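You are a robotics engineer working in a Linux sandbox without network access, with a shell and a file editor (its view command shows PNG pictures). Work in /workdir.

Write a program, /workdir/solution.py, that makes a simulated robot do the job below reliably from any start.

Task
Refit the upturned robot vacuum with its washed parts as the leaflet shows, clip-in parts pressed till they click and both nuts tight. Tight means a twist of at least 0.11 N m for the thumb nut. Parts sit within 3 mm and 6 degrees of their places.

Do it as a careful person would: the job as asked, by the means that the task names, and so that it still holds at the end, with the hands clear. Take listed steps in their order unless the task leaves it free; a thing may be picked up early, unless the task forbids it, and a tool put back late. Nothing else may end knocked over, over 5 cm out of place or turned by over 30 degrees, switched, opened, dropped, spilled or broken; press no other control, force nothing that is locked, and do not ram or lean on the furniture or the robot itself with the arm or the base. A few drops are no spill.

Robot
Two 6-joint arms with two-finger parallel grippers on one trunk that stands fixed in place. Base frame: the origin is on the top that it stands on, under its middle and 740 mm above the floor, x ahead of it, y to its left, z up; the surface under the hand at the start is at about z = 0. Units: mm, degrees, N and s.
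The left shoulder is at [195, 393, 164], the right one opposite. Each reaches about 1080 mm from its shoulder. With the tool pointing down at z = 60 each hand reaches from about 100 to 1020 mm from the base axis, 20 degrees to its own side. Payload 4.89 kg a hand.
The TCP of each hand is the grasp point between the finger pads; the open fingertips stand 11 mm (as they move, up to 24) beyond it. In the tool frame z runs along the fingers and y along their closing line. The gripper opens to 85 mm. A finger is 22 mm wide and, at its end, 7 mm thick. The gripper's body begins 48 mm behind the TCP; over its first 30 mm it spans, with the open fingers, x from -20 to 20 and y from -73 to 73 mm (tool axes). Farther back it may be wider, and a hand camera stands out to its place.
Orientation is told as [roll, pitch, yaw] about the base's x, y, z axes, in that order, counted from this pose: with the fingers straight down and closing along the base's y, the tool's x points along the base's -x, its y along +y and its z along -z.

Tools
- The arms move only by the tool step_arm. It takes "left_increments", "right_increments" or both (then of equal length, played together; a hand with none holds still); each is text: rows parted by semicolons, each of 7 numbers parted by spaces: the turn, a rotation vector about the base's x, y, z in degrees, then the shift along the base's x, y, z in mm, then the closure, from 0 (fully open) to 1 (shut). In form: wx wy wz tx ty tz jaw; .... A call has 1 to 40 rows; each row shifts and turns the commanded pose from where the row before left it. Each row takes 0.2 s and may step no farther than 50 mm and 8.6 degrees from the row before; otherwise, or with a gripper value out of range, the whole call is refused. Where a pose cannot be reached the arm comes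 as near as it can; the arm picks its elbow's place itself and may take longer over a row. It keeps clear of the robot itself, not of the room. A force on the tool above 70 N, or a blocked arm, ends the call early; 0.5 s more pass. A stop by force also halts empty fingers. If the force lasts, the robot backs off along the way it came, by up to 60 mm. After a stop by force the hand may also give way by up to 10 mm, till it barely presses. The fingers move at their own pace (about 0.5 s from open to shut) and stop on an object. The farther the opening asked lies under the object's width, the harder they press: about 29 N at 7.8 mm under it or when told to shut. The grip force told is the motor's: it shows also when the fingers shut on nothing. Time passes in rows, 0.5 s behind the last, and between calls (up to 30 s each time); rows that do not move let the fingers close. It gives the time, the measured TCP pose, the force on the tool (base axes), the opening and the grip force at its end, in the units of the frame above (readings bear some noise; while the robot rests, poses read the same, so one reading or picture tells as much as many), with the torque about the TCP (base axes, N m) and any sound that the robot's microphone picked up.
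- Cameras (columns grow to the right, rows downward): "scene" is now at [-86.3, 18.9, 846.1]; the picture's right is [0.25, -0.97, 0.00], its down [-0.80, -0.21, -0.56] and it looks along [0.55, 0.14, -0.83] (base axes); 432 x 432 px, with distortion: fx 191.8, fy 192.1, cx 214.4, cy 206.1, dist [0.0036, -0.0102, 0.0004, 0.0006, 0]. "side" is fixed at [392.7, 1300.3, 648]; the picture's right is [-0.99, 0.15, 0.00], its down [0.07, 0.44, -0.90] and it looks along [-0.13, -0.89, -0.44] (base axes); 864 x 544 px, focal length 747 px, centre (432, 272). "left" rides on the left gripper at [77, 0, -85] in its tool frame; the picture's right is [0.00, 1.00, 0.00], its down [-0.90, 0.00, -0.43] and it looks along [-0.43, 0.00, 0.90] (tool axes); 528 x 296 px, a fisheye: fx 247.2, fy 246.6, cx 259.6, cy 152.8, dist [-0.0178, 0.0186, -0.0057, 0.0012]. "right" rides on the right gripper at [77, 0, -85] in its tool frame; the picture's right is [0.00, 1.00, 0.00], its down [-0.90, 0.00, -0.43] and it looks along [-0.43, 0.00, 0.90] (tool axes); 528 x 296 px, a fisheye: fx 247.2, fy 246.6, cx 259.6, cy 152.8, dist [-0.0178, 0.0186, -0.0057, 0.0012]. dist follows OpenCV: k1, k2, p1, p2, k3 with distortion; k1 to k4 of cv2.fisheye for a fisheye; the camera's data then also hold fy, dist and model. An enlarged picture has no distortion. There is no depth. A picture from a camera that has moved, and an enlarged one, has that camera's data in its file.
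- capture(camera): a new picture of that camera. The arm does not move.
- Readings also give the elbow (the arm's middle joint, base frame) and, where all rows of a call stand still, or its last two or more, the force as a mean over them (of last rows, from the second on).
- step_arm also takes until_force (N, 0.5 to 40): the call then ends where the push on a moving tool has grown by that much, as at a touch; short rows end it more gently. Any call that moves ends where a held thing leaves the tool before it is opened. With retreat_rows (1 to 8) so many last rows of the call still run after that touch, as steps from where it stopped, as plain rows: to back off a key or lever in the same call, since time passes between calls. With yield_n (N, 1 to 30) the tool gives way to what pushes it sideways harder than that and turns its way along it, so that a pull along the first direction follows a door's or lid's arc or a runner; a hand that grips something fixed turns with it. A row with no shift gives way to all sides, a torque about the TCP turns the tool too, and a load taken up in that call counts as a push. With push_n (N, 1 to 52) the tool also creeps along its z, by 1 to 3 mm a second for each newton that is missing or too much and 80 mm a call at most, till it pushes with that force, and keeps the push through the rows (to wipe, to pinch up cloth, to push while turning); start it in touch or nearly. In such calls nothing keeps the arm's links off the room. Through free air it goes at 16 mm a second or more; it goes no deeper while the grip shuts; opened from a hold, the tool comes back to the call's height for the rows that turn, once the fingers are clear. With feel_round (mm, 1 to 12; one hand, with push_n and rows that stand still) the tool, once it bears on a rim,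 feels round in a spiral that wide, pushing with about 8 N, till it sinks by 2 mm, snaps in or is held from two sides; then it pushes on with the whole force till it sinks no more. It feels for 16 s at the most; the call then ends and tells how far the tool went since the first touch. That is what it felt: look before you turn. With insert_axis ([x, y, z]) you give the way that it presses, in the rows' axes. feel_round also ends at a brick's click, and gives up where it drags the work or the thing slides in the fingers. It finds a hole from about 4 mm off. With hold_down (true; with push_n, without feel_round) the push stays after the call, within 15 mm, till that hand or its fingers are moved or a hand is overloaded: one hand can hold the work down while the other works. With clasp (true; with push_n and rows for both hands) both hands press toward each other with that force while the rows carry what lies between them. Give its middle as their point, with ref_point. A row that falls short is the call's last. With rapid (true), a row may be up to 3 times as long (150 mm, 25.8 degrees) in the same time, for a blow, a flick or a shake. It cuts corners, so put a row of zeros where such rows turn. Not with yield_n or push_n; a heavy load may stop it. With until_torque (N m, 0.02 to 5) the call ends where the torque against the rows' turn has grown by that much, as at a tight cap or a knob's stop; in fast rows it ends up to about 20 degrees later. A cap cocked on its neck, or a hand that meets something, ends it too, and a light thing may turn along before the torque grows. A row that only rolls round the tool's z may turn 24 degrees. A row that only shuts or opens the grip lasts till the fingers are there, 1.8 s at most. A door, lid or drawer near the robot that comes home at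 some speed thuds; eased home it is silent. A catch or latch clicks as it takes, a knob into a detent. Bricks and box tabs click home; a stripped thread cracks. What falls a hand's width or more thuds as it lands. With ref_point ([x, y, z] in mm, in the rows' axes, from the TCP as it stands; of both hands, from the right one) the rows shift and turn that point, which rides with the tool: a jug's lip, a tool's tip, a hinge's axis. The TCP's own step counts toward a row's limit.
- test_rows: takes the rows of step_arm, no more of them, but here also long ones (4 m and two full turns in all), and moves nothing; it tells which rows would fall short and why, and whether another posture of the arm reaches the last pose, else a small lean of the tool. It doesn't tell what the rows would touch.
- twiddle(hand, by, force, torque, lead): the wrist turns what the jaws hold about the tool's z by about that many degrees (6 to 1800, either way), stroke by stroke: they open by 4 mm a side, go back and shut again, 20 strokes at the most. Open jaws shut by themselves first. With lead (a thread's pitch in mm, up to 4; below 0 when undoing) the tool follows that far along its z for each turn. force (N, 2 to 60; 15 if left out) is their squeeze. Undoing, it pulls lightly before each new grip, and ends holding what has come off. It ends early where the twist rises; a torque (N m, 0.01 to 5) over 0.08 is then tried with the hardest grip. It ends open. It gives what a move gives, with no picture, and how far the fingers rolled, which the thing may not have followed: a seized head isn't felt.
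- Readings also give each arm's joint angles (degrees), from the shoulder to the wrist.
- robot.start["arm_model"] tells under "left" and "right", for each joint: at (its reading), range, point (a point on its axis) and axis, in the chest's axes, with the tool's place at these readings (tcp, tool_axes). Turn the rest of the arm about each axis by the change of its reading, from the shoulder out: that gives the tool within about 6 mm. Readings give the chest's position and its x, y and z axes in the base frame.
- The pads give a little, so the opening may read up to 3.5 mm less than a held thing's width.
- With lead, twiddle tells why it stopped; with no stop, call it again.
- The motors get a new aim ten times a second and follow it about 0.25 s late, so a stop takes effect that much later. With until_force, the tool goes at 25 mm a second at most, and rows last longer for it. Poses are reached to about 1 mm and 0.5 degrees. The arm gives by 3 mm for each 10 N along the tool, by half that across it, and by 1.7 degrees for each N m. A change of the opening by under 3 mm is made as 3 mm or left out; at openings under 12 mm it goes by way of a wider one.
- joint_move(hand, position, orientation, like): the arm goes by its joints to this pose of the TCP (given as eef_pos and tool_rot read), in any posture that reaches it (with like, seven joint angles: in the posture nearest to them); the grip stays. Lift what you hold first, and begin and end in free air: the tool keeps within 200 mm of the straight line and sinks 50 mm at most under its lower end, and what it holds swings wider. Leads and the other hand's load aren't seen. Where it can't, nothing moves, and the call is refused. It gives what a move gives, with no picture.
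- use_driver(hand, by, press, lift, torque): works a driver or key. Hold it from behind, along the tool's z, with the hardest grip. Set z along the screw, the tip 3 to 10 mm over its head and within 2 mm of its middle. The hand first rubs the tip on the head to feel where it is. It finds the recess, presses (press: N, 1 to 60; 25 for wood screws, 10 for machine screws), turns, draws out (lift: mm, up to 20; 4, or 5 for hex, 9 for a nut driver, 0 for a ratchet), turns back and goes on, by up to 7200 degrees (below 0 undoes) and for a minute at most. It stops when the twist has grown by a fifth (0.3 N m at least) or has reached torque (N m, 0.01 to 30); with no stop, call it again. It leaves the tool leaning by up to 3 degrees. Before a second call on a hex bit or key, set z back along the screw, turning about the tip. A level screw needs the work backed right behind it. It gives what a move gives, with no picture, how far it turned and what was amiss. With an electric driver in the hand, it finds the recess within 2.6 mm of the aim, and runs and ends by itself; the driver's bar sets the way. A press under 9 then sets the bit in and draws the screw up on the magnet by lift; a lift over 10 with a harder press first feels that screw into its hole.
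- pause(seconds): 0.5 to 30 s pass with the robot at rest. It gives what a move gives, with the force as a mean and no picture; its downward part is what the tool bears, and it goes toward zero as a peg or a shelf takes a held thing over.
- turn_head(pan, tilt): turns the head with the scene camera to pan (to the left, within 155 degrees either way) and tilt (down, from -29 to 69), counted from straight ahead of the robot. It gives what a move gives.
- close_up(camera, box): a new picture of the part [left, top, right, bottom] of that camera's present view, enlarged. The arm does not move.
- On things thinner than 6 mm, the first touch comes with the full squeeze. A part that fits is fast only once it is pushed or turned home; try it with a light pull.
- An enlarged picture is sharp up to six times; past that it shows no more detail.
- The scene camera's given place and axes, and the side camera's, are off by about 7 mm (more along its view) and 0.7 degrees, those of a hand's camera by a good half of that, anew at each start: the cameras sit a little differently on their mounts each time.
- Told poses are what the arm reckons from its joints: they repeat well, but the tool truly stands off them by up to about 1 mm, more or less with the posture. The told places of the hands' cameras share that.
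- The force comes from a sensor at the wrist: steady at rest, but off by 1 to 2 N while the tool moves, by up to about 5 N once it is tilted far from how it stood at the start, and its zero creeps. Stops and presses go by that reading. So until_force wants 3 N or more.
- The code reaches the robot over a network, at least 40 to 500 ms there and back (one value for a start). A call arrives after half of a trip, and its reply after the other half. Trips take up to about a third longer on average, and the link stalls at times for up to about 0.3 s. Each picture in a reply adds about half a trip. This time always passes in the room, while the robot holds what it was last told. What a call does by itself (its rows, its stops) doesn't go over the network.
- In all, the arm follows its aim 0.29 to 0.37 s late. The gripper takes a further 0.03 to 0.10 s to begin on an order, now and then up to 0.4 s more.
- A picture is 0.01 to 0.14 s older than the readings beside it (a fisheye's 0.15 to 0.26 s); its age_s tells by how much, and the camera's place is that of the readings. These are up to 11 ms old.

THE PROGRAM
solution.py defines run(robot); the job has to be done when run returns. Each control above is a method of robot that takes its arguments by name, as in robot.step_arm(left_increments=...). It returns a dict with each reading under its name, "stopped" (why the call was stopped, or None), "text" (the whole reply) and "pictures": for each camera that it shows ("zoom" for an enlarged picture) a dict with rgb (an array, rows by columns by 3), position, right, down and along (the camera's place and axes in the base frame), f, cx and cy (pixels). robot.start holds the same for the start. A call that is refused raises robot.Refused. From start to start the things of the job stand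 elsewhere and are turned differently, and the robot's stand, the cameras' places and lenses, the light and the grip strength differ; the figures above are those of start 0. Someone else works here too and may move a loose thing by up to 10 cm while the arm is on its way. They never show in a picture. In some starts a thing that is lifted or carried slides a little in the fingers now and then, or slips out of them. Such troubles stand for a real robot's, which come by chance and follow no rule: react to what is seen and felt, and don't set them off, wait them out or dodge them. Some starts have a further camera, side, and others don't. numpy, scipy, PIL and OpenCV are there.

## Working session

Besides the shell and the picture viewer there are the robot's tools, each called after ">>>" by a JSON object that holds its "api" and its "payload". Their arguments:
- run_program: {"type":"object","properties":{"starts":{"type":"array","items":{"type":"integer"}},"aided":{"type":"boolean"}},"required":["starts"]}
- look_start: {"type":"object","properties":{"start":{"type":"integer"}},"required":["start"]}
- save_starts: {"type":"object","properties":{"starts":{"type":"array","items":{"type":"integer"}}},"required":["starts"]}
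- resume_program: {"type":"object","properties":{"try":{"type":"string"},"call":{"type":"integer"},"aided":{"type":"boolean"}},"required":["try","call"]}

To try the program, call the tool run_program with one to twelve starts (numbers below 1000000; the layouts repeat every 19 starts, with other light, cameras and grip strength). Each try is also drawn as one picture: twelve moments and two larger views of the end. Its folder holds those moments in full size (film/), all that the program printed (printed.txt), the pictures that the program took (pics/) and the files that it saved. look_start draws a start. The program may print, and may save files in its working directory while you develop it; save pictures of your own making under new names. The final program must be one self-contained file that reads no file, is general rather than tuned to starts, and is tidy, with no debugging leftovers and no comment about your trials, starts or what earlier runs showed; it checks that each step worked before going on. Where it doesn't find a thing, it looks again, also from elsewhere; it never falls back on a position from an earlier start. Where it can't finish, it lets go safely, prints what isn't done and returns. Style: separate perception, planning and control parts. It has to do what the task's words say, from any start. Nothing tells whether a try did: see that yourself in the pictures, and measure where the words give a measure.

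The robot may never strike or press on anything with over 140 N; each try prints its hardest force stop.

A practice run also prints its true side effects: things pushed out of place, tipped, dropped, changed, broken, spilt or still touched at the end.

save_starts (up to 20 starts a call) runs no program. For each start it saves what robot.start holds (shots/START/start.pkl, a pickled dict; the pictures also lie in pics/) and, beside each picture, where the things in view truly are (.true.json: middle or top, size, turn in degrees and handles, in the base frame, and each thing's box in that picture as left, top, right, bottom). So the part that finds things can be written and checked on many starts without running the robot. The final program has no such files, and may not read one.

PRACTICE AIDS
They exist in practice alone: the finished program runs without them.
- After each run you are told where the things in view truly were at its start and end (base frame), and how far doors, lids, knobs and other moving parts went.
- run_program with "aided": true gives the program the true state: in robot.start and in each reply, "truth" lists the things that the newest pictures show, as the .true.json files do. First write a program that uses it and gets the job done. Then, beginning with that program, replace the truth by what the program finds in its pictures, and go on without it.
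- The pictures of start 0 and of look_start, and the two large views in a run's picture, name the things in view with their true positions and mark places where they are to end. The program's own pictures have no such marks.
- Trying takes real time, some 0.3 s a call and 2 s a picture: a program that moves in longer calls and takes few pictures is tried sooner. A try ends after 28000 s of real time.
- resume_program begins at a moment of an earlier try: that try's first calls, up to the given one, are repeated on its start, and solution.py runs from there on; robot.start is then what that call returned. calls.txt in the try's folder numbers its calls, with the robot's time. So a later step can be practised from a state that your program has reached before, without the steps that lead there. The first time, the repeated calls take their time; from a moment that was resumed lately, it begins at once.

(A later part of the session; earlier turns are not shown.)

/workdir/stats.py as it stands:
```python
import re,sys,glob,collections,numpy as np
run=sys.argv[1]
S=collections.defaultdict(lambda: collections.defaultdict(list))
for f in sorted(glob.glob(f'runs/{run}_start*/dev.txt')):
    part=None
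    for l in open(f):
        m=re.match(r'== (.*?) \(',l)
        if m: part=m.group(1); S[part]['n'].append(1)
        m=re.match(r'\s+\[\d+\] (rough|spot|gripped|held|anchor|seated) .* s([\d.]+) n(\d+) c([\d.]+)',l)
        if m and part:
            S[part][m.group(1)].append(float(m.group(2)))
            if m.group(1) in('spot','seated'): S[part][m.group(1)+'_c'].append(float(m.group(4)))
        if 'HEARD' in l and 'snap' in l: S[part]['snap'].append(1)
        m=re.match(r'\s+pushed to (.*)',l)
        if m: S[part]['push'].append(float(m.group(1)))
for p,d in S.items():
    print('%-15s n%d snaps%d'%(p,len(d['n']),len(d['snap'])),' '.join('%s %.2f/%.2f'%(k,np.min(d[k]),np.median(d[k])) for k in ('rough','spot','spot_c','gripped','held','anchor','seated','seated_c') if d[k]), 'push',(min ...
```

>>> {"api": "run_program", "payload": {"starts": [34,35,36,19,20,21,23,37,29,24,27,32]}}

```text
start 34: the program ran to its end; ended at 1339 s after 551 calls; force stops 0; side effects: none; picture: runs/020_start34/film.png
truly, at the start (base frame, mm): robot vacuum middle [360.0, 50.0, 46.0], turned -90.0 degrees; battery pack middle [256.0, 446.0, 28.0], turned -84.0 degrees; orange roller middle [376.0, 422.0, 18.0], turned -84.0 degrees; green roller middle [321.0, 417.0, 18.0], turned -84.0 degrees; side brush middle [485.0, 308.0, 11.0], turned -84.0 degrees; side brush middle [401.0, 299.0, 11.0], turned -84.0 degrees; dust cup middle [485.0, -222.0, 31.0], turned -88.0 degrees; foam filter middle [404.0, -200.0, 29.0], turned -88.0 degrees; pleated filter middle [407.0, -285.0, 29.0], turned -88.0 degrees; mop pad middle [229.0, -245.0, 10.0], turned -88.0 degrees; mop pad middle [231.0, -335.0, 10.0], turned -88.0 degrees; battery cover middle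 [199.0, 435.0, 12.0], turned -84.0 degrees; drive module middle [233.0, 348.0, 30.0], turned -84.0 degrees; drive module middle [239.0, 282.0, 30.0], turned -84.0 degrees; castor middle [317.0, -287.0, 24.0], turned -88.0 degrees; roller guard middle [458.0, 431.0, 11.0], turned -84.0 degrees
truly, at the end (base frame, mm): robot vacuum middle [359.0, 50.0, 46.0], turned -90.0 degrees; battery pack middle [438.0, 49.0, 48.0], turned 89.0 degrees; orange roller middle [381.0, 51.0, 63.0], turned -90.0 degrees; green roller middle [339.0, 51.0, 63.0], turned -90.0 degrees; side brush middle [457.0, 139.0, 73.0], turned -90.0 degrees; side brush middle [456.0, -39.0, 73.0], turned -90.0 degrees; dust cup middle [266.0, 51.0, 51.0], turned -90.0 degrees; foam filter middle [266.0, 76.0, 53.0], turned -90.0 degrees; pleated filter middle [266.0, 24.0, 53.0], turned -90.0 degrees; mop pad middle [280.0, -48.0, 81.0], turned 2.0 degrees; mop pad middle [280.0, 147.0, 81.0], turned 1.0 degrees; battery cover middle [437.0, 50.0, 70.0], turned -90.0 degrees; drive module middle [359.0, -62.0, 66.0], turned -90.0 degrees; drive module middle [360.0, 162.0, 66.0], turned -90.0 degrees; castor middle [486.0, 49.0, 70.0], turned -80.0 degrees; roller guard middle [359.0, 50.0, 69.0], turned -90.0 degrees
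  SETBACK in secure #371: the side brush is not in its seat
END fitted 20 t=1335

start 35: the program ran to its end; ended at 1355 s after 503 calls; force stops 0; side effects: none; picture: runs/020_start35/film.png
truly, at the start (base frame, mm): robot vacuum middle [360.0, 0.0, 46.0], turned -90.0 degrees; battery pack middle [265.0, 399.0, 28.0], turned -86.0 degrees; orange roller middle [385.0, 373.0, 18.0], turned -86.0 degrees; green roller middle [330.0, 369.0, 18.0], turned -86.0 degrees; side brush middle [492.0, 256.0, 11.0], turned -86.0 degrees; side brush middle [407.0, 249.0, 11.0], turned -86.0 degrees; dust cup middle [492.0, -268.0, 31.0], turned -91.0 degrees; foam filter middle [413.0, -242.0, 29.0], turned -91.0 degrees; pleated filter middle [411.0, -327.0, 29.0], turned -91.0 degrees; mop pad middle [235.0, -278.0, 10.0], turned -91.0 degrees; mop pad middle [234.0, -368.0, 10.0], turned -91.0 degrees; battery cover middle [208.0, 389.0, 12.0], turned -86.0 degrees; drive module middle [240.0, 301.0, 30.0], turned -86.0 degrees; drive module middle [245.0, 236.0, 30.0], turned -86.0 degrees; castor middle [321.0, -325.0, 24.0], turned -91.0 degrees; roller guard middle [467.0, 379.0, 11.0], turned -86.0 degrees
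truly, at the end (base frame, mm): robot vacuum middle [360.0, 0.0, 46.0], turned -90.0 degrees; battery pack middle [438.0, -1.0, 48.0], turned 90.0 degrees; orange roller middle [380.0, 0.0, 63.0], turned 89.0 degrees; green roller middle [339.0, 0.0, 63.0], turned 90.0 degrees; side brush middle [457.0, 88.0, 73.0], turned -90.0 degrees; side brush middle [456.0, -90.0, 73.0], turned -90.0 degrees; dust cup middle [266.0, 0.0, 51.0], turned -90.0 degrees; foam filter middle [266.0, 26.0, 53.0], turned -91.0 degrees; pleated filter middle [265.0, -26.0, 53.0], turned 90.0 degrees; mop pad middle [281.0, 97.0, 81.0], turned -1.0 degrees; mop pad middle [280.0, -97.0, 81.0], turned -2.0 degrees; battery cover middle [438.0, -1.0, 70.0], turned -90.0 degrees; drive module middle [360.0, 112.0, 66.0], turned -90.0 degrees; drive module middle [359.0, -112.0, 66.0], turned -90.0 degrees; castor middle [487.0, -1.0, 70.0], turned -91.0 degrees; roller guard middle [360.0, 0.0, 69.0], turned -90.0 degrees
END fitted 20 t=1350

start 36: the program ran to its end; ended at 1415 s after 577 calls; force stops 0; side effects: none; picture: runs/020_start36/film.png
truly, at the start (base frame, mm): robot vacuum middle [355.0, -3.0, 46.0], turned -90.0 degrees; battery pack middle [273.0, 399.0, 28.0], turned -93.0 degrees; orange roller middle [388.0, 358.0, 18.0], turned -93.0 degrees; green roller middle [333.0, 361.0, 18.0], turned -93.0 degrees; side brush middle [479.0, 228.0, 11.0], turned -93.0 degrees; side brush middle [394.0, 232.0, 11.0], turned -93.0 degrees; dust cup middle [482.0, -255.0, 31.0], turned -90.0 degrees; foam filter middle [402.0, -229.0, 29.0], turned -90.0 degrees; pleated filter middle [402.0, -314.0, 29.0], turned -90.0 degrees; mop pad middle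 [225.0, -268.0, 10.0], turned -90.0 degrees; mop pad middle [224.0, -358.0, 10.0], turned -90.0 degrees; battery cover middle [215.0, 397.0, 12.0], turned -93.0 degrees; drive module middle [235.0, 306.0, 30.0], turned -93.0 degrees; drive module middle [232.0, 240.0, 30.0], turned -93.0 degrees; castor middle [312.0, -314.0, 24.0], turned -90.0 degrees; roller guard middle [471.0, 354.0, 11.0], turned -93.0 degrees
truly, at the end (base frame, mm): robot vacuum middle [355.0, -3.0, 46.0], turned -90.0 degrees; battery pack middle [433.0, -3.0, 48.0], turned 90.0 degrees; orange roller middle [376.0, -3.0, 63.0], turned 90.0 degrees; green roller middle [334.0, -3.0, 63.0], turned 90.0 degrees; side brush middle [451.0, -92.0, 73.0], turned -89.0 degrees; side brush middle [451.0, 85.0, 73.0], turned -90.0 degrees; dust cup middle [261.0, -3.0, 51.0], turned -90.0 degrees; foam filter middle [261.0, 23.0, 53.0], turned -90.0 degrees; pleated filter middle [261.0, -28.0, 53.0], turned 90.0 degrees; mop pad middle [276.0, -101.0, 81.0], turned -1.0 degrees; mop pad middle [276.0, 93.0, 81.0], turned -1.0 degrees; battery cover middle [433.0, -4.0, 70.0], turned -90.0 degrees; drive module middle [355.0, 109.0, 66.0], turned -90.0 degrees; drive module middle [354.0, -115.0, 66.0], turned -90.0 degrees; castor middle [482.0, -4.0, 70.0], turned -91.0 degrees; roller guard middle [355.0, -3.0, 69.0], turned -90.0 degrees
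  SETBACK in secure #386: the side brush is not in its seat
END fitted 20 t=1411

start 19: the program ran to its end; ended at 1305 s after 536 calls; force stops 0; side effects: none; picture: runs/020_start19/film.png
truly, at the start (base frame, mm): robot vacuum middle [360.0, 100.0, 46.0], turned -90.0 degrees; battery pack middle [282.0, 527.0, 28.0], turned -99.0 degrees; orange roller middle [392.0, 474.0, 18.0], turned -99.0 degrees; green roller middle [337.0, 483.0, 18.0], turned -99.0 degrees; side brush middle [468.0, 335.0, 11.0], turned -99.0 degrees; side brush middle [384.0, 348.0, 11.0], turned -99.0 degrees; dust cup middle [485.0, -176.0, 31.0], turned -94.0 degrees; foam filter middle [407.0, -146.0, 29.0], turned -94.0 degrees; pleated filter middle [401.0, -231.0, 29.0], turned -94.0 degrees; mop pad middle [227.0, -175.0, 10.0], turned -94.0 degrees; mop pad middle [222.0, -265.0, 10.0], turned -94.0 degrees; battery cover middle [224.0, 531.0, 12.0], turned -99.0 degrees; drive module middle [234.0, 438.0, 30.0], turned -99.0 degrees; drive module middle [224.0, 373.0, 30.0], turned -99.0 degrees; castor middle [311.0, -226.0, 24.0], turned -94.0 degrees; roller guard middle [474.0, 461.0, 11.0], turned -99.0 degrees
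truly, at the end (base frame, mm): robot vacuum middle [360.0, 100.0, 46.0], turned -90.0 degrees; battery pack middle [438.0, 100.0, 48.0], turned 90.0 degrees; orange roller middle [381.0, 100.0, 63.0], turned -90.0 degrees; green roller middle [339.0, 100.0, 63.0], turned 90.0 degrees; side brush middle [457.0, 11.0, 73.0], turned -90.0 degrees; side brush middle [456.0, 189.0, 73.0], turned -90.0 degrees; dust cup middle [266.0, 101.0, 51.0], turned -90.0 degrees; foam filter middle [267.0, 127.0, 53.0], turned -90.0 degrees; pleated filter middle [265.0, 74.0, 53.0], turned -89.0 degrees; mop pad middle [280.0, 3.0, 81.0], turned -4.0 degrees; mop pad middle [281.0, 198.0, 81.0], turned -4.0 degrees; battery cover middle [438.0, 100.0, 70.0], turned 90.0 degrees; drive module middle [360.0, -12.0, 66.0], turned -90.0 degrees; drive module middle [360.0, 212.0, 66.0], turned -90.0 degrees; castor middle [487.0, 100.0, 70.0], turned -94.0 degrees; roller guard middle [360.0, 100.0, 69.0], turned -90.0 degrees
END fitted 20 t=1302

start 20: the program ran to its end; ended at 2463 s after 1342 calls; force stops 0; side effects: none; picture: runs/020_start20/film.png
truly, at the start (base frame, mm): robot vacuum middle [360.0, 100.0, 46.0], turned -90.0 degrees; battery pack middle [262.0, 489.0, 28.0], turned -87.0 degrees; orange roller middle [381.0, 460.0, 18.0], turned -87.0 degrees; green roller middle [326.0, 457.0, 18.0], turned -87.0 degrees; side brush middle [484.0, 339.0, 11.0], turned -87.0 degrees; side brush middle [399.0, 335.0, 11.0], turned -87.0 degrees; dust cup middle [503.0, -156.0, 31.0], turned -90.0 degrees; foam filter middle [423.0, -132.0, 29.0], turned -90.0 degrees; pleated filter middle [424.0, -217.0, 29.0], turned -90.0 degrees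; mop pad middle [246.0, -173.0, 10.0], turned -90.0 degrees; mop pad middle [247.0, -263.0, 10.0], turned -90.0 degrees; battery cover middle [205.0, 482.0, 12.0], turned -87.0 degrees; drive module middle [234.0, 393.0, 30.0], turned -87.0 degrees; drive module middle [237.0, 327.0, 30.0], turned -87.0 degrees; castor middle [334.0, -217.0, 24.0], turned -90.0 degrees; roller guard middle [464.0, 463.0, 11.0], turned -87.0 degrees
truly, at the end (base frame, mm): robot vacuum middle [360.0, 100.0, 46.0], turned -90.0 degrees; battery pack middle [438.0, 100.0, 48.0], turned 90.0 degrees; orange roller middle [382.0, 101.0, 63.0], turned 90.0 degrees; green roller middle [340.0, 101.0, 63.0], turned 90.0 degrees; side brush middle [484.0, 339.0, 11.0], turned -87.0 degrees; side brush middle [399.0, 335.0, 11.0], turned -87.0 degrees; dust cup middle [266.0, 101.0, 51.0], turned -90.0 degrees; foam filter middle [267.0, 127.0, 53.0], turned 90.0 degrees; pleated filter middle [266.0, 74.0, 53.0], turned -90.0 degrees; mop pad middle [246.0, -173.0, 10.0], turned -90.0 degrees; mop pad middle [247.0, -263.0, 10.0], turned -90.0 degrees; battery cover middle [438.0, 100.0, 70.0], turned 91.0 degrees; drive module middle [360.0, -12.0, 66.0], turned -90.0 degrees; drive module middle [360.0, 212.0, 66.0], turned -90.0 degrees; castor middle [334.0, -217.0, 24.0], turned -90.0 degrees; roller guard middle [360.0, 100.0, 69.0], turned -90.0 degrees
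  SETBACK in secure #353: the foam filter is not in its seat
  SETBACK in take #404: the foam filter could not be gripped
  SETBACK in take #639: the foam filter could not be gripped
  SETBACK in take #875: the foam filter could not be gripped
  SETBACK in take #1100: the foam filter could not be gripped
  SETBACK in take #1336: the foam filter could not be gripped
Stopped because the foam filter could not be gripped. Not fitted: foam filter, dust lid, castor, side brush, side brush, thumb nut, thumb nut, mop disc, mop dis
END fitted 9 t=2459

start 21: the program ran to its end; ended at 1371 s after 549 calls; force stops 0; side effects: none; picture: runs/020_start21/film.png
truly, at the start (base frame, mm): robot vacuum middle [360.0, 150.0, 46.0], turned -90.0 degrees; battery pack middle [273.0, 540.0, 28.0], turned -87.0 degrees; orange roller middle [391.0, 510.0, 18.0], turned -87.0 degrees; green roller middle [336.0, 508.0, 18.0], turned -87.0 degrees; side brush middle [494.0, 390.0, 11.0], turned -87.0 degrees; side brush middle [409.0, 386.0, 11.0], turned -87.0 degrees; dust cup middle [500.0, -130.0, 31.0], turned -93.0 degrees; foam filter middle [421.0, -102.0, 29.0], turned -93.0 degrees; pleated filter middle [418.0, -187.0, 29.0], turned -93.0 degrees; mop pad middle [243.0, -134.0, 10.0], turned -93.0 degrees; mop pad middle [239.0, -224.0, 10.0], turned -93.0 degrees; battery cover middle [215.0, 533.0, 12.0], turned -87.0 degrees; drive module middle [244.0, 444.0, 30.0], turned -87.0 degrees; drive module middle [247.0, 378.0, 30.0], turned -87.0 degrees; castor middle [328.0, -183.0, 24.0], turned -93.0 degrees; roller guard middle [474.0, 514.0, 11.0], turned -87.0 degrees
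truly, at the end (base frame, mm): robot vacuum middle [360.0, 150.0, 46.0], turned -90.0 degrees; battery pack middle [438.0, 149.0, 48.0], turned -90.0 degrees; orange roller middle [379.0, 150.0, 63.0], turned -90.0 degrees; green roller middle [339.0, 151.0, 63.0], turned -90.0 degrees; side brush middle [456.0, 60.0, 73.0], turned -90.0 degrees; side brush middle [456.0, 238.0, 73.0], turned -90.0 degrees; dust cup middle [266.0, 150.0, 51.0], turned -90.0 degrees; foam filter middle [266.0, 176.0, 53.0], turned -90.0 degrees; pleated filter middle [266.0, 124.0, 53.0], turned -91.0 degrees; mop pad middle [279.0, 53.0, 81.0], turned -3.0 degrees; mop pad middle [281.0, 247.0, 81.0], turned -4.0 degrees; battery cover middle [438.0, 149.0, 70.0], turned -90.0 degrees; drive module middle [360.0, 262.0, 66.0], turned -91.0 degrees; drive module middle [359.0, 38.0, 66.0], turned -90.0 degrees; castor middle [487.0, 149.0, 70.0], turned -93.0 degrees; roller guard middle [360.0, 150.0, 69.0], turned -90.0 degrees
END fitted 20 t=1366

start 23: the program ran to its end; ended at 1433 s after 604 calls; force stops 0; side effects: none; picture: runs/020_start23/film.png
truly, at the start (base frame, mm): robot vacuum middle [310.0, 50.0, 46.0], turned -90.0 degrees; battery pack middle [238.0, 435.0, 28.0], turned -90.0 degrees; orange roller middle [355.0, 400.0, 18.0], turned -90.0 degrees; green roller middle [300.0, 400.0, 18.0], turned -90.0 degrees; side brush middle [453.0, 275.0, 11.0], turned -90.0 degrees; side brush middle [368.0, 275.0, 11.0], turned -90.0 degrees; dust cup middle [441.0, -213.0, 31.0], turned -87.0 degrees; foam filter middle [359.0, -192.0, 29.0], turned -87.0 degrees; pleated filter middle [364.0, -277.0, 29.0], turned -87.0 degrees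; mop pad middle [185.0, -243.0, 10.0], turned -87.0 degrees; mop pad middle [190.0, -333.0, 10.0], turned -87.0 degrees; battery cover middle [180.0, 430.0, 12.0], turned -90.0 degrees; drive module middle [205.0, 340.0, 30.0], turned -90.0 degrees; drive module middle [205.0, 274.0, 30.0], turned -90.0 degrees; castor middle [275.0, -283.0, 24.0], turned -87.0 degrees; roller guard middle [438.0, 400.0, 11.0], turned -90.0 degrees
truly, at the end (base frame, mm): robot vacuum middle [309.0, 49.0, 46.0], turned -90.0 degrees; battery pack middle [388.0, 50.0, 48.0], turned 90.0 degrees; orange roller middle [331.0, 49.0, 63.0], turned 90.0 degrees; green roller middle [289.0, 49.0, 63.0], turned 89.0 degrees; side brush middle [405.0, -40.0, 73.0], turned -90.0 degrees; side brush middle [406.0, 138.0, 73.0], turned -90.0 degrees; dust cup middle [216.0, 49.0, 51.0], turned -91.0 degrees; foam filter middle [216.0, 75.0, 53.0], turned 90.0 degrees; pleated filter middle [215.0, 23.0, 53.0], turned -90.0 degrees; mop pad middle [231.0, 146.0, 81.0], turned 10.0 degrees; mop pad middle [230.0, -48.0, 81.0], turned 42.0 degrees; battery cover middle [387.0, 49.0, 70.0], turned -90.0 degrees; drive module middle [310.0, 161.0, 66.0], turned -90.0 degrees; drive module middle [309.0, -63.0, 66.0], turned -90.0 degrees; castor middle [436.0, 49.0, 70.0], turned -86.0 degrees; roller guard middle [309.0, 49.0, 69.0], turned -90.0 degrees
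END fitted 20 t=1429

start 37: the program ran to its end; ended at 1314 s after 533 calls; force stops 0; side effects: none; picture: runs/020_start37/film.png
truly, at the start (base frame, mm): robot vacuum middle [306.0, 150.0, 46.0], turned -90.0 degrees; battery pack middle [238.0, 535.0, 28.0], turned -90.0 degrees; orange roller middle [355.0, 500.0, 18.0], turned -90.0 degrees; green roller middle [300.0, 500.0, 18.0], turned -90.0 degrees; side brush middle [453.0, 375.0, 11.0], turned -90.0 degrees; side brush middle [368.0, 375.0, 11.0], turned -90.0 degrees; dust cup middle [446.0, -129.0, 31.0], turned -92.0 degrees; foam filter middle [367.0, -102.0, 29.0], turned -92.0 degrees; pleated filter middle [365.0, -187.0, 29.0], turned -92.0 degrees; mop pad middle [189.0, -137.0, 10.0], turned -92.0 degrees; mop pad middle [186.0, -227.0, 10.0], turned -92.0 degrees; battery cover middle [180.0, 530.0, 12.0], turned -90.0 degrees; drive module middle [205.0, 440.0, 30.0], turned -90.0 degrees; drive module middle [205.0, 374.0, 30.0], turned -90.0 degrees; castor middle [275.0, -184.0, 24.0], turned -92.0 degrees; roller guard middle [438.0, 500.0, 11.0], turned -90.0 degrees
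truly, at the end (base frame, mm): robot vacuum middle [305.0, 149.0, 46.0], turned -91.0 degrees; battery pack middle [383.0, 147.0, 48.0], turned 89.0 degrees; orange roller middle [326.0, 148.0, 63.0], turned 89.0 degrees; green roller middle [284.0, 149.0, 63.0], turned 89.0 degrees; side brush middle [401.0, 58.0, 73.0], turned -91.0 degrees; side brush middle [403.0, 236.0, 73.0], turned -91.0 degrees; dust cup middle [210.0, 150.0, 51.0], turned -91.0 degrees; foam filter middle [211.0, 176.0, 53.0], turned -91.0 degrees; pleated filter middle [211.0, 124.0, 53.0], turned -91.0 degrees; mop pad middle [224.0, 53.0, 81.0], turned -3.0 degrees; mop pad middle [227.0, 247.0, 81.0], turned -3.0 degrees; battery cover middle [383.0, 148.0, 70.0], turned 89.0 degrees; drive module middle [307.0, 261.0, 66.0], turned -91.0 degrees; drive module middle [303.0, 37.0, 66.0], turned -91.0 degrees; castor middle [432.0, 147.0, 70.0], turned -93.0 degrees; roller guard middle [305.0, 149.0, 69.0], turned -91.0 degrees
END fitted 20 t=1311

start 29: the program ran to its end; ended at 1040 s after 492 calls; force stops 0; side effects: none; picture: runs/020_start29/film.png
truly, at the start (base frame, mm): robot vacuum middle [334.0, 1.0, 46.0], turned -89.0 degrees; battery pack middle [282.0, 389.0, 28.0], turned -89.0 degrees; orange roller middle [399.0, 356.0, 18.0], turned -89.0 degrees; green roller middle [344.0, 355.0, 18.0], turned -89.0 degrees; side brush middle [499.0, 232.0, 11.0], turned -89.0 degrees; side brush middle [414.0, 231.0, 11.0], turned -89.0 degrees; dust cup middle [505.0, -250.0, 31.0], turned -90.0 degrees; foam filter middle [425.0, -225.0, 29.0], turned -90.0 degrees; pleated filter middle [425.0, -310.0, 29.0], turned -90.0 degrees;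 mop pad middle [248.0, -265.0, 10.0], turned -90.0 degrees; mop pad middle [248.0, -355.0, 10.0], turned -90.0 degrees; battery cover middle [224.0, 383.0, 12.0], turned -89.0 degrees; drive module middle [250.0, 293.0, 30.0], turned -89.0 degrees; drive module middle [252.0, 227.0, 30.0], turned -89.0 degrees; castor middle [335.0, -310.0, 24.0], turned -90.0 degrees; roller guard middle [482.0, 357.0, 11.0], turned -89.0 degrees
truly, at the end (base frame, mm): robot vacuum middle [334.0, 2.0, 46.0], turned -89.0 degrees; battery pack middle [413.0, 2.0, 48.0], turned -89.0 degrees; orange roller middle [356.0, 3.0, 63.0], turned -89.0 degrees; green roller middle [313.0, 2.0, 63.0], turned -89.0 degrees; side brush middle [499.0, 232.0, 11.0], turned -89.0 degrees; side brush middle [414.0, 231.0, 11.0], turned -89.0 degrees; dust cup middle [241.0, -1.0, 51.0], turned -89.0 degrees; foam filter middle [240.0, 26.0, 53.0], turned 91.0 degrees; pleated filter middle [242.0, -26.0, 53.0], turned 91.0 degrees; mop pad middle [248.0, -265.0, 10.0], turned -90.0 degrees; mop pad middle [248.0, -355.0, 10.0], turned -90.0 degrees; battery cover middle [412.0, 3.0, 70.0], turned -89.0 degrees; drive module middle [332.0, 114.0, 66.0], turned -89.0 degrees; drive module middle [336.0, -110.0, 66.0], turned -89.0 degrees; castor middle [335.0, -310.0, 24.0], turned -90.0 degrees; roller guard middle [334.0, 2.0, 69.0], turned -89.0 degrees
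  SETBACK in secure #266: the foam filter is not in its seat
  SETBACK in take #317: the foam filter could not be gripped
  SETBACK in rough_place #408: the foam filter is not to be seen
  SETBACK in rough_place #436: the foam filter is not to be seen
  SETBACK in rough_place #462: the foam filter is not to be seen
  SETBACK in rough_place #488: the foam filter is not to be seen
Stopped because the foam filter is not to be seen. Not fitted: foam filter, dust lid, castor, side brush, side brush, thumb nut, thumb nut, mop disc, mop disc, 
END fitted 9 t=1035

start 24: the program ran to its end; ended at 1587 s after 657 calls; force stops 0; side effects: none; picture: runs/020_start24/film.png
truly, at the start (base frame, mm): robot vacuum middle [360.0, 100.0, 46.0], turned -90.0 degrees; battery pack middle [263.0, 495.0, 28.0], turned -91.0 degrees; orange roller middle [379.0, 457.0, 18.0], turned -91.0 degrees; green roller middle [324.0, 458.0, 18.0], turned -91.0 degrees; side brush middle [474.0, 329.0, 11.0], turned -91.0 degrees; side brush middle [389.0, 332.0, 11.0], turned -91.0 degrees; dust cup middle [494.0, -153.0, 31.0], turned -88.0 degrees; foam filter middle [413.0, -131.0, 29.0], turned -88.0 degrees; pleated filter middle [416.0, -216.0, 29.0], turned -88.0 degrees; mop pad middle [237.0, -177.0, 10.0], turned -88.0 degrees; mop pad middle [241.0, -267.0, 10.0], turned -88.0 degrees; battery cover middle [205.0, 491.0, 12.0], turned -91.0 degrees; drive module middle [228.0, 401.0, 30.0], turned -91.0 degrees; drive module middle [226.0, 335.0, 30.0], turned -91.0 degrees; castor middle [326.0, -219.0, 24.0], turned -88.0 degrees; roller guard middle [462.0, 455.0, 11.0], turned -91.0 degrees
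truly, at the end (base frame, mm): robot vacuum middle [360.0, 100.0, 46.0], turned -90.0 degrees; battery pack middle [437.0, 100.0, 48.0], turned 90.0 degrees; orange roller middle [381.0, 100.0, 63.0], turned 90.0 degrees; green roller middle [339.0, 101.0, 63.0], turned 90.0 degrees; side brush middle [455.0, 10.0, 73.0], turned -91.0 degrees; side brush middle [457.0, 188.0, 73.0], turned -90.0 degrees; dust cup middle [266.0, 100.0, 51.0], turned -91.0 degrees; foam filter middle [267.0, 126.0, 53.0], turned -91.0 degrees; pleated filter middle [266.0, 74.0, 53.0], turned 89.0 degrees; mop pad middle [280.0, 3.0, 81.0], turned 2.0 degrees; mop pad middle [282.0, 197.0, 81.0], turned 2.0 degrees; battery cover middle [438.0, 99.0, 70.0], turned 90.0 degrees; drive module middle [359.0, -12.0, 66.0], turned -90.0 degrees; drive module middle [361.0, 212.0, 66.0], turned -90.0 degrees; castor middle [487.0, 99.0, 70.0], turned -88.0 degrees; roller guard middle [360.0, 100.0, 69.0], turned -90.0 degrees
  SETBACK in line_up #41: the battery pack slipped out of the fingers
  SETBACK in drag_closer #131: the right hand fell short of its goal
END fitted 20 t=1583

start 27: the program ran to its end; ended at 1291 s after 517 calls; force stops 0; side effects: none; picture: runs/020_start27/film.png
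truly, at the start (base frame, mm): robot vacuum middle [360.0, 0.0, 46.0], turned -90.0 degrees; battery pack middle [276.0, 403.0, 28.0], turned -94.0 degrees; orange roller middle [390.0, 359.0, 18.0], turned -94.0 degrees; green roller middle [336.0, 363.0, 18.0], turned -94.0 degrees; side brush middle [479.0, 228.0, 11.0], turned -94.0 degrees; side brush middle [394.0, 234.0, 11.0], turned -94.0 degrees; dust cup middle [484.0, -258.0, 31.0], turned -89.0 degrees; foam filter middle [403.0, -235.0, 29.0], turned -89.0 degrees; pleated filter middle [405.0, -320.0, 29.0], turned -89.0 degrees; mop pad middle [227.0, -280.0, 10.0], turned -89.0 degrees; mop pad middle [229.0, -370.0, 10.0], turned -89.0 degrees; battery cover middle [218.0, 402.0, 12.0], turned -94.0 degrees; drive module middle [236.0, 310.0, 30.0], turned -94.0 degrees; drive module middle [232.0, 245.0, 30.0], turned -94.0 degrees; castor middle [315.0, -322.0, 24.0], turned -89.0 degrees; roller guard middle [473.0, 353.0, 11.0], turned -94.0 degrees
truly, at the end (base frame, mm): robot vacuum middle [359.0, 0.0, 46.0], turned -90.0 degrees; battery pack middle [437.0, 0.0, 48.0], turned 90.0 degrees; orange roller middle [380.0, 1.0, 63.0], turned 90.0 degrees; green roller middle [337.0, 1.0, 63.0], turned -90.0 degrees; side brush middle [457.0, 89.0, 73.0], turned -90.0 degrees; side brush middle [455.0, -89.0, 73.0], turned -90.0 degrees; dust cup middle [265.0, 1.0, 51.0], turned -90.0 degrees; foam filter middle [265.0, 27.0, 53.0], turned -91.0 degrees; pleated filter middle [265.0, -26.0, 53.0], turned -90.0 degrees; mop pad middle [281.0, 97.0, 81.0], turned 1.0 degrees; mop pad middle [280.0, -98.0, 81.0], turned 1.0 degrees; battery cover middle [437.0, 0.0, 70.0], turned -90.0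 degrees; drive module middle [359.0, -112.0, 66.0], turned -90.0 degrees; drive module middle [360.0, 112.0, 66.0], turned -90.0 degrees; castor middle [486.0, -1.0, 70.0], turned -89.0 degrees; roller guard middle [359.0, 0.0, 69.0], turned -90.0 degrees
END fitted 20 t=1287

start 32: the program ran to its end; ended at 3431 s after 1644 calls; force stops 0; side effects: none; picture: runs/020_start32/film.png
truly, at the start (base frame, mm): robot vacuum middle [351.0, 3.0, 46.0], turned -90.0 degrees; battery pack middle [272.0, 409.0, 28.0], turned -90.0 degrees; orange roller middle [389.0, 375.0, 18.0], turned -90.0 degrees; green roller middle [334.0, 374.0, 18.0], turned -90.0 degrees; side brush middle [488.0, 250.0, 11.0], turned -90.0 degrees; side brush middle [403.0, 250.0, 11.0], turned -90.0 degrees; dust cup middle [484.0, -280.0, 31.0], turned -91.0 degrees; foam filter middle [404.0, -253.0, 29.0], turned -91.0 degrees; pleated filter middle [402.0, -338.0, 29.0], turned -91.0 degrees; mop pad middle [226.0, -289.0, 10.0], turned -91.0 degrees; mop pad middle [224.0, -379.0, 10.0], turned -91.0 degrees; battery cover middle [214.0, 404.0, 12.0], turned -90.0 degrees; drive module middle [240.0, 314.0, 30.0], turned -90.0 degrees; drive module middle [240.0, 248.0, 30.0], turned -90.0 degrees; castor middle [312.0, -336.0, 24.0], turned -91.0 degrees; roller guard middle [472.0, 375.0, 11.0], turned -90.0 degrees
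truly, at the end (base frame, mm): robot vacuum middle [351.0, 3.0, 46.0], turned -90.0 degrees; battery pack middle [429.0, 4.0, 48.0], turned 90.0 degrees; orange roller middle [372.0, 2.0, 63.0], turned -90.0 degrees; green roller middle [330.0, 2.0, 63.0], turned -89.0 degrees; side brush middle [488.0, 250.0, 11.0], turned -90.0 degrees; side brush middle [403.0, 250.0, 11.0], turned -90.0 degrees; dust cup middle [484.0, -280.0, 31.0], turned -91.0 degrees; foam filter middle [404.0, -253.0, 29.0], turned -91.0 degrees; pleated filter middle [402.0, -338.0, 29.0], turned -91.0 degrees; mop pad middle [226.0, -289.0, 10.0], turned -91.0 degrees; mop pad middle [224.0, -379.0, 10.0], turned -91.0 degrees; battery cover middle [429.0, 3.0, 70.0], turned -90.0 degrees; drive module middle [352.0, -109.0, 66.0], turned -90.0 degrees; drive module middle [242.0, 273.0, 21.0], turned 74.0 degrees; castor middle [312.0, -336.0, 24.0], turned -91.0 degrees; roller guard middle [351.0, 3.0, 69.0], turned -90.0 degrees
  SETBACK in line_up #169: the drive module slipped out of the fingers
  SETBACK in take #224: the drive module could not be gripped
  SETBACK in take #280: the drive module could not be gripped
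  SETBACK in take #568: the drive module could not be gripped
  SETBACK in take #797: the drive module could not be gripped
  SETBACK in take #1035: the drive module could not be gripped
  SETBACK in take #1231: the drive module could not be gripped
  SETBACK in take #1441: the drive module could not be gripped
  SETBACK in take #1639: the drive module could not be gripped
Stopped because the drive module could not be gripped. Not fitted: drive module, dust cup, pleated filter, foam filter, dust lid, castor, side brush, side brush
END fitted 6 t=3427
```

```bash
cd /workdir && for s in 20 29; do echo "--- $s"; grep -m1 -A22 "== foam" runs/020_start$s/dev.txt | cut -c1-150; done; for s in 34 36; do echo "--- $s"; grep -B3 -A20 "SETBACK in secure" runs/020_start$s/dev.txt | cut -c1-130 | grep -v "anchor\|width"; done; python3 stats.py 020
```

```text
--- 20
== foam filter (-94, 26, 27) #328 t=618
  [64] rough foam filter [ 423.9 -131.8    4.3    0.5] tilt 0.1 s0.99 n80 c0.86
  [65] spot foam filter [ 422.9 -131.6    4.     0.3] tilt 0.1 s1.00 n80 c0.96
  grip by right yaw -90 lean 0 #332
  [66] gripped foam filter [ 423.6 -130.8    4.     0. ] tilt 0.4 s0.97 n42 c0.88
   width 24.4 grip 11.4 vs expected [ 0.46  0.34 -0.03 -0.02 -0.01  0.08]
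  [67] held foam filter [ 267.8  145.9  116.9 -179.7] tilt 0.2 s0.96 n41 c0.83
   slide [-0.33 -0.81 -0.15 -0.04  0.08 -0.3 ] width 24.4 
  [68] anchor [360.3 100.3   0.5  -0.1] tilt 0.0 s0.91 n252 c0.80
  lower -> True
    feel 3.5 True #349 [ -0.7  -0.2  16.5  -0.1  -0.1 -90.2] [-0.2, -0.2, 1.1] 7.6
  pushed to -3.7
  [69] seated foam filter [267.6 127.1  27.8 179.8] tilt 0.1 s1.00 n48 c0.79
   off [ 1.21  0.59  0.26 -0.02 -0.1  -0.07]
  SETBACK in secure #353: the foam filter is not in its seat
  RECOVER [266.6 126.5 156.4 179.7] t=666.3
  [70] trouble [0. 0. 0. 0.] tilt 0.0 s0.00 n0 c1.00
== foam filter (-94, 26, 27) #356 t=669
  [71] spot foam filter [267.1 127.6  28.4  -0. ] tilt 0.0 s0.73 n59 c0.74
  grip by right yaw 90 lean 0 #360
    feel 5 True #361 [ 0.5  0.6  6.8 -0.1 -0.3 -0.1] [-1.3, 0.4, 1.1] 46.9
  GRIP FAILED #362 [-0.1  0.3 71.9 -0.1 -0.3 -0.1] [-0.3, 0.1, -0.9] 46.5
  [72] spot foam filter [267.2 127.5  28.6  -0.1] tilt 0.0 s0.75 n60 c0.72
--- 29
== foam filter (-94, 26, 27) #241 t=554
  [52] rough foam filter [ 426.9 -224.9    4.1   -0.1] tilt 0.0 s1.00 n46 c0.56
  [53] spot foam filter [ 425.2 -225.6    4.     0.1] tilt 0.1 s1.00 n80 c0.84
  grip by right yaw 90 lean 0 #246
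  [54] gripped foam filter [ 426.4 -224.7    4.4    0.5] tilt 0.2 s0.99 n40 c0.26
   width 24.8 grip 10.3 vs expected [-0.72 -0.47 -0.38 -0.    0.01 -0.01]
  [55] held foam filter [ 242.1    4.7  117.3 -179.1] tilt 0.2 s0.93 n39 c0.74
   slide [ 0.07  0.85 -0.01 -0.02 -0.05  0.28] width 24.8 
  [56] anchor [335.3   0.8   0.5   1.1] tilt 0.0 s0.93 n306 c0.80
  lower -> True
  pushed to -5.1
  [57] seated foam filter [ 242.    25.4   27.7 -178.8] tilt 0.1 s1.00 n48 c0.76
   off [ 1.19  0.44  0.19 -0.02 -0.08  0.08]
  SETBACK in secure #266: the foam filter is not in its seat
  RECOVER [ 240.2   25.5  154.4 -178.8] t=605.8
  [58] trouble [0. 0. 0. 0.] tilt 0.0 s0.00 n0 c1.00
== foam filter (-94, 26, 27) #269 t=610
  [59] spot foam filter [241.6  24.9  28.    1.2] tilt 0.1 s0.78 n63 c0.72
  grip by right yaw -89 lean 0 #273
    feel 5 True #274 [ 0.3 -0.1  7.1 -0.2 -0.2  0. ] [0.7, 0.5, -0.2] 46.0
  GRIP FAILED #275 [ 0.2 -0.1 71.7 -0.2 -0.1  0. ] [0.5, 0.5, -1.8] 46.0
  [60] spot foam filter [241.5  25.   28.3   1.2] tilt 0.1 s0.82 n66 c0.72
  grip by right yaw -89 lean 0 #279
--- 34
  pushed to -0.3
  [81] seated side brush [449.5 139.2  66.2  -7.9] tilt 0.0 s0.93 n56 c0.72
   off [ 0.09  0.07  0.    0.01 -0.01 -7.93]
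  SETBACK in secure #371: the side brush is not in its seat
  RECOVER [ 448.8  139.5  164.5 -179.9] t=727.1
  [82] trouble [0. 0. 0. 0.] tilt 0.0 s0.00 n0 c1.00
== side brush (89, 89, 66.0) #374 t=730
  [83] spot side brush [449.7 139.4  66.3 112.2] tilt 0.0 s0.94 n60 c0.72
  grip by right yaw -8 lean 0 #379
  [84] gripped side brush [449.5 139.6  66.2  -7.8] tilt 0.2 s0.88 n38 c0.55
  [85] held side brush [468.9 139.  132.   -0. ] tilt 0.1 s0.96 n42 c0.55
    feel 6 True #391 [-0.1  0.3  0.3  0.1 -0.  -0.1] [0.3, -0.1, 1.5] 26.0
  lower -> True
    feel 6 True #396 [-0.2  0.3  8.8 -0.  -0.  -0.1] [0.1, -0.4, 1.9] 12.0
  pushed to -0.0
  [87] seated side brush [449.9 139.5  66.   -0.2] tilt 0.0 s0.92 n55 c0.71
   off [ 0.38  0.29  0.05  0.01 -0.02 -0.22]
== thumb nut (89, -89, 80.5) #399 t=766
  [88] rough thumb nut [325.6 272.8   4.2   0. ] tilt 0.0 s0.68 n37 c0.84
  [89] spot thumb nut [320.8 271.1   3.9   0. ] tilt 0.0 s0.96 n52 c0.44
  grip by right yaw 0 lean 0 #403
--- 36
  pushed to -0.8
  [82] seated side brush [445.  -91.3  66.5  11.7] tilt 0.0 s0.96 n57 c0.68
   off [ 0.66  0.18  0.02  0.   -0.01 11.68]
  SETBACK in secure #386: the side brush is not in its seat
  RECOVER [445.1 -91.6 164.2 179.8] t=768.4
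  [83] trouble [0. 0. 0. 0.] tilt 0.0 s0.00 n0 c1.00
== side brush (89, -89, 66.0) #389 t=772
  [84] spot side brush [445.2 -91.5  66.5  11.2] tilt 0.0 s0.93 n60 c0.75
  grip by right yaw 11 lean 0 #393
  [85] gripped side brush [444.7 -91.1  66.4  10.9] tilt 0.1 s0.91 n40 c0.52
  [86] held side brush [464.  -90.9 131.6   0.4] tilt 0.2 s0.92 n40 c0.49
    feel 6 True #403 [-0.1  0.2  0.1 -0.1 -0.2  0.4] [0.8, 0.8, 1.5] 26.0
  lower -> True
    feel 6 True #409 [ 0.1  1.2  7.7 -0.1 -0.2 -0.6] [0.8, 0.6, 1.2] 12.1
  pushed to -0.4
  [88] seated side brush [444.5 -91.2  66.3   1.1] tilt 0.0 s0.95 n57 c0.70
   off [ 0.13 -0.01  0.05 -0.02 -0.03  1.15]
== side brush (89, 89, 66.0) #412 t=805
  [89] rough side brush [389.2 234.4   4.  117. ] tilt 0.0 s0.93 n60 c0.70
  [90] spot side brush [386.6 233.    4.  117. ] tilt 0.0 s1.00 n64 c0.50
  grip by right yaw -3 lean 0 #416
battery pack    n13 snaps0 rough 0.85/0.92 spot 0.94/0.99 spot_c 0.33/0.54 gripped 0.94/0.97 held 0.92/0.99 anchor 0.93/0.97 seated 0.79/0.84 seated_c 0.14/0.31 push (-0.5, 0.9)
battery cover   n13 snaps12 rough 0.61/0.79 spot 0.80/0.99 spot_c 0.71/0.78 gripped 1.00/1.00 held 0.94/1.00 anchor 0.93/0.96 push (0.0, 0.0)
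green roller    n12 snaps0 rough 0.59/0.89 spot 0.92/0.94 spot_c 0.63/0.81 gripped 0.90/0.94 held 0.83/0.93 anchor 0.90/0.96 seated 0.74/0.95 seated_c 0.86/0.89 push (-0.5, 0.4)
orange roller   n12 snaps0 rough 0.57/0.83 spot 0.90/0.95 spot_c 0.65/0.70 gripped 0.93/0.94 held 0.85/0.91 anchor 0.88/0.95 seated 0.86/0.95 seated_c 0.83/0.86 push (-0.5, 0.2)
roller guard    n12 snaps12 rough 0.70/0.84 spot 0.90/0.94 spot_c 0.75/0.83 gripped 0.84/0.89 held 0.88/0.95 anchor 0.84/0.91 push (-2.9, 1.0)
drive module    n32 snaps23 rough 0.30/0.52 spot 0.68/0.85 spot_c 0.48/0.77 gripped 0.74/0.84 held 0.74/0.84 anchor 0.83/0.91 push 
dust cup        n11 snaps0 rough 0.33/0.69 spot 0.95/0.97 spot_c 0.46/0.59 gripped 0.92/0.94 held 0.92/0.94 anchor 0.90/0.92 seated 0.94/0.96 seated_c 0.81/0.91 push (-0.7, 0.5)
pleated filter  n11 snaps0 rough 0.82/0.92 spot 0.75/0.96 spot_c 0.48/0.73 gripped 0.86/0.98 held 0.88/0.92 anchor 0.89/0.92 seated 1.00/1.00 seated_c 0.72/0.78 push (0.7, 1.3)
foam filter     n21 snaps0 rough 0.42/0.71 spot 0.71/0.83 spot_c 0.42/0.73 gripped 0.94/0.99 held 0.93/1.00 anchor 0.90/0.93 seated 1.00/1.00 seated_c 0.61/0.70 push (-5.1, 1.1)
dust lid        n9 snaps9 rough 0.55/0.72 spot 0.70/0.98 spot_c 0.52/0.71 gripped 0.83/0.99 held 0.91/0.97 anchor 0.82/0.89 push (-0.3, -0.3)
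castor          n9 snaps9 rough 0.79/0.87 spot 0.95/0.96 spot_c 0.40/0.61 gripped 0.92/0.94 held 0.90/0.96 anchor 0.85/0.90 push 
side brush      n20 snaps0 rough 0.69/0.94 spot 0.93/0.99 spot_c 0.30/0.47 gripped 0.88/0.97 held 0.86/0.94 anchor 0.82/0.89 seated 0.91/0.95 seated_c 0.59/0.71 push (-0.8, 0.4)
thumb nut       n18 snaps0 rough 0.62/0.87 spot 0.78/0.94 spot_c 0.29/0.44 gripped 0.86/0.94 held 0.90/0.94 anchor 0.84/0.90 push (-0.8, 0.2)
mop disc        n18 snaps18 rough 0.53/0.79 spot 0.84/0.90 spot_c 0.63/0.84 gripped 0.86/0.92 held 0.92/0.96 anchor 0.83/0.90 push 
mop pad         n18 snaps0 rough 0.64/0.73 spot 0.81/0.86 spot_c 0.64/0.76 gripped 0.74/0.79 held 0.73/0.80 anchor 0.85/0.91 seated 0.67/0.82 seated_c 0.32/0.54 push (0.8, 2.0)
```

```bash
cd /workdir && grep -B4 -A22 "slipped out" runs/020_start24/dev.txt | cut -c1-130; grep -B5 -A14 "fell short" runs/020_start24/dev.txt | cut -c1-130; echo; grep -B4 -A12 "slipped out" runs/020_start32/dev.txt | cut -c1-130;  grep -A1 -E "^#(41) " runs/020_start24/log.txt | cut -c1-700;  grep -A1 -E "^#(169) " runs/020_start32/log.txt | cut -c1-700
```

```text
  grip by right yaw -91 lean 15 #35
  [4] gripped battery pack [262.3 495.9   4.5 178.8] tilt 0.2 s0.98 n40 c0.83
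   width 6.1 grip 38.3 vs expected [ 0.43 -0.49  0.02  0.07  0.   -0.25]
  STOPPED #41 stopped in row 4 (right hand): the held thing left the tool; the commanded pose is now the measured one
  SETBACK in line_up #41: the battery pack slipped out of the fingers
  RECOVER [268.5 476.6 174.7  94.8] t=90.8
  [5] trouble [0. 0. 0. 0.] tilt 0.0 s0.00 n0 c1.00
== battery pack (78, 0, 24) #43 t=93
  [-] rough battery pack nothing
  survey left ((array([55.,  0.,  0.]), 370),) #43
  [7] rough battery pack [261.4 495.8   4.2 176.6] tilt 0.1 s0.92 n62 c0.70
  [8] spot battery pack [262.  494.3   4.5 176. ] tilt 0.0 s1.00 n88 c0.53
  grip by right yaw -94 lean 15 #57
  [9] gripped battery pack [262.1 494.8   4.5 176.2] tilt 0.2 s1.00 n39 c0.83
   width 6.1 grip 37.3 vs expected [ 0.51 -0.31  0.12  0.02  0.   -0.07]
  [10] held battery pack [436.4 120.9 111.7  -0.2] tilt 0.2 s0.92 n34 c0.49
   slide [-0.3   0.52 -0.04 -0.06 -0.02  0.15] width 6.1 
  [11] anchor [359.7 100.4   0.3   0. ] tilt 0.0 s0.96 n329 c0.80
    feel 6 True #68 [-0.3 -0.3 36.2 -0.   0.1  0. ] [-0.5, 0.8, -2.7] 6.1
  lower -> False
  [12] held battery pack [436.5 120.7 112.1  -0.1] tilt 0.1 s0.99 n36 c0.50
   slide [-0.52  0.43 -0.19 -0.04 -0.08  0.11] width 6.1 
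  [13] anchor [359.9 100.3  -0.    0. ] tilt 0.0 s0.96 n326 c0.80
    feel 6 True #75 [-0.2 -0.6  0.5 -0.   0.1  0. ] [-0.8, 1.0, -1.9] 6.1
  lower -> True
    feel 6 True #80 [  -0.1   -6.5   -2.9   -0.   -23.5 -178.4] [-0.2, 0.8, 1.4] 14.7
  pushed to 0.9
  [15] rough battery cover [192.  325.7   4.2  -1.5] tilt 0.1 s0.64 n52 c0.67
  [16] MISSED battery cover [208.6 419.4   5.3  88.4] tilt 0.0 s0.68 n53 c0.43
  [17] rough battery cover [212.6 426.9   4.4  88.2] tilt 0.1 s0.65 n52 c0.55
  survey left ((array([55.,  0.,  0.]), 370),) #90
  [18] rough battery cover [205.  492.2   3.9  -1.4] tilt 0.1 s0.89 n72 c0.56
  SETBACK in drag_closer #131: the right hand fell short of its goal
  RECOVER [ 363.5  377.   268.7 -179.7] t=202.4
  [19] trouble [0. 0. 0. 0.] tilt 0.0 s0.00 n0 c1.00
== battery cover (78, 0, 62.0) #133 t=204
  [20] rough battery cover [205.  492.2   3.9  -1.4] tilt 0.1 s0.89 n72 c0.56
  [21] spot battery cover [204.9 492.2   5.1  -1.4] tilt 0.1 s1.00 n64 c0.73
    feel 3 True #153 [-219.7  380.7  -40.3    0.    -0.1 -135. ] [0.0, 0.6, 2.4] 14.5
  DRAG [204.9 492.2   5.1  -1.4] [229.9 491.6   5.1  -1.4]
  [22] spot battery cover [224.1 491.3   4.5  -0.7] tilt 0.1 s0.80 n51 c0.73
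  grip by right yaw -91 lean 15 #163
  [23] gripped battery cover [223.4 491.7   4.5  -0.9] tilt 0.3 s1.00 n23 c0.72
   width 48.1 grip 32.3 vs expected [ 0.35 -0.42  0.07  0.01  0.   -0.04]
  [24] held battery cover [437.2 121.7 111.7 179.5] tilt 0.1 s1.00 n23 c0.58
   slide [-1.08  0.77 -0.26 -0.08  0.03  0.14] width 48.1 SLID
  [25] anchor [359.7 100.4   0.3   0. ] tilt 0.0 s0.96 n285 c0.80

  grip by right yaw 0 lean 0 #163
  [32] gripped drive module [239.9 247.7   4.7   0.7] tilt 0.1 s0.81 n48 c0.34
   width 18.0 grip 24.9 vs expected [-0.13 -0.34 -0.03  0.01 -0.01 -0.17]
  STOPPED #169 stopped in row 5 (right hand): the held thing left the tool; the commanded pose is now the measured one
  SETBACK in line_up #169: the drive module slipped out of the fingers
  RECOVER [ 259.4  193.7  165.4 -179.4] t=350.0
  [33] trouble [0. 0. 0. 0.] tilt 0.0 s0.00 n0 c1.00
== drive module (0, -112, 39.4) #171 t=351
  [-] rough drive module nothing
  survey left ((array([55.,  0.,  0.]), 370),) #171
  [35] rough drive module [237.5 316.    3.9   0.5] tilt 0.1 s0.76 n87 c0.80
  [36] spot drive module [239.2 315.5   4.8   0.5] tilt 0.0 s0.81 n100 c0.77
  grip by right yaw 0 lean 0 #180
    feel 5 True #181 [-0.2 -0.2 16.3 -0.2 -0.   0. ] [0.9, -0.9, 1.6] 28.4
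  GRIP FAILED #182 [-0.1 -0.3 71.7 -0.1 -0.   0. ] [0.6, -0.9, -0.3] 28.4
  [37] spot drive module [239.4 315.5   4.6   0.5] tilt 0.0 s0.85 n106 c0.79
  grip by right yaw 0 lean 0 #186
#41 step_arm {'right_increments': '29 rows .. .0 -0.0 0.0 1.000; 0.0 0.0 -0.0 0.0 -0.0 0.0 1.000'}
   -> time: 90.8 | right_eef_pos: [268.5, 476.6, 174.7] | right_tool_rot: [0.2, 15.3, -85.2] | right_wrist_force: [-0.1, 0.2, 0.5] | right_wrist_torque: [-0.05, -0.02, -0.02] | right_grip_width: 0.0 | right_grip_force: 31.5 | right_joint angles: [66.7, 57.9, 0.0, 32.8, 104.4, 83.0, 152.8] | right_elbow: [196.0, -87.2, 390.0] | right joints allow a turn about the tool's z of: [20.0, -320.0] | stopped in row 4 (right hand): the held thing left the tool; the commanded pose is now the measured one
#169 step_arm {'right_increments': '17 rows .. -0.0 -0.0 0.894; 0.0 0.0 -0.0 -0.0 -0.0 -0.0 0.894'}
   -> time: 350.0 | right_eef_pos: [259.4, 193.7, 165.4] | right_tool_rot: [0.3, 0.1, 0.6] | right_wrist_force: [0.5, -0.9, 0.4] | right_wrist_torque: [0.1, 0.08, 0.03] | right_grip_width: 9.6 | right_grip_force: 0.0 | right_joint angles: [59.9, 23.1, 0.0, 89.0, 112.3, 89.8, 59.4] | right_elbow: [138.0, -272.0, 555.3] | right joints allow a turn about the tool's z of: [110.0, -230.0] | stopped in row 5 (right hand): the held thing left the tool; the commanded pose is now the measured one
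```

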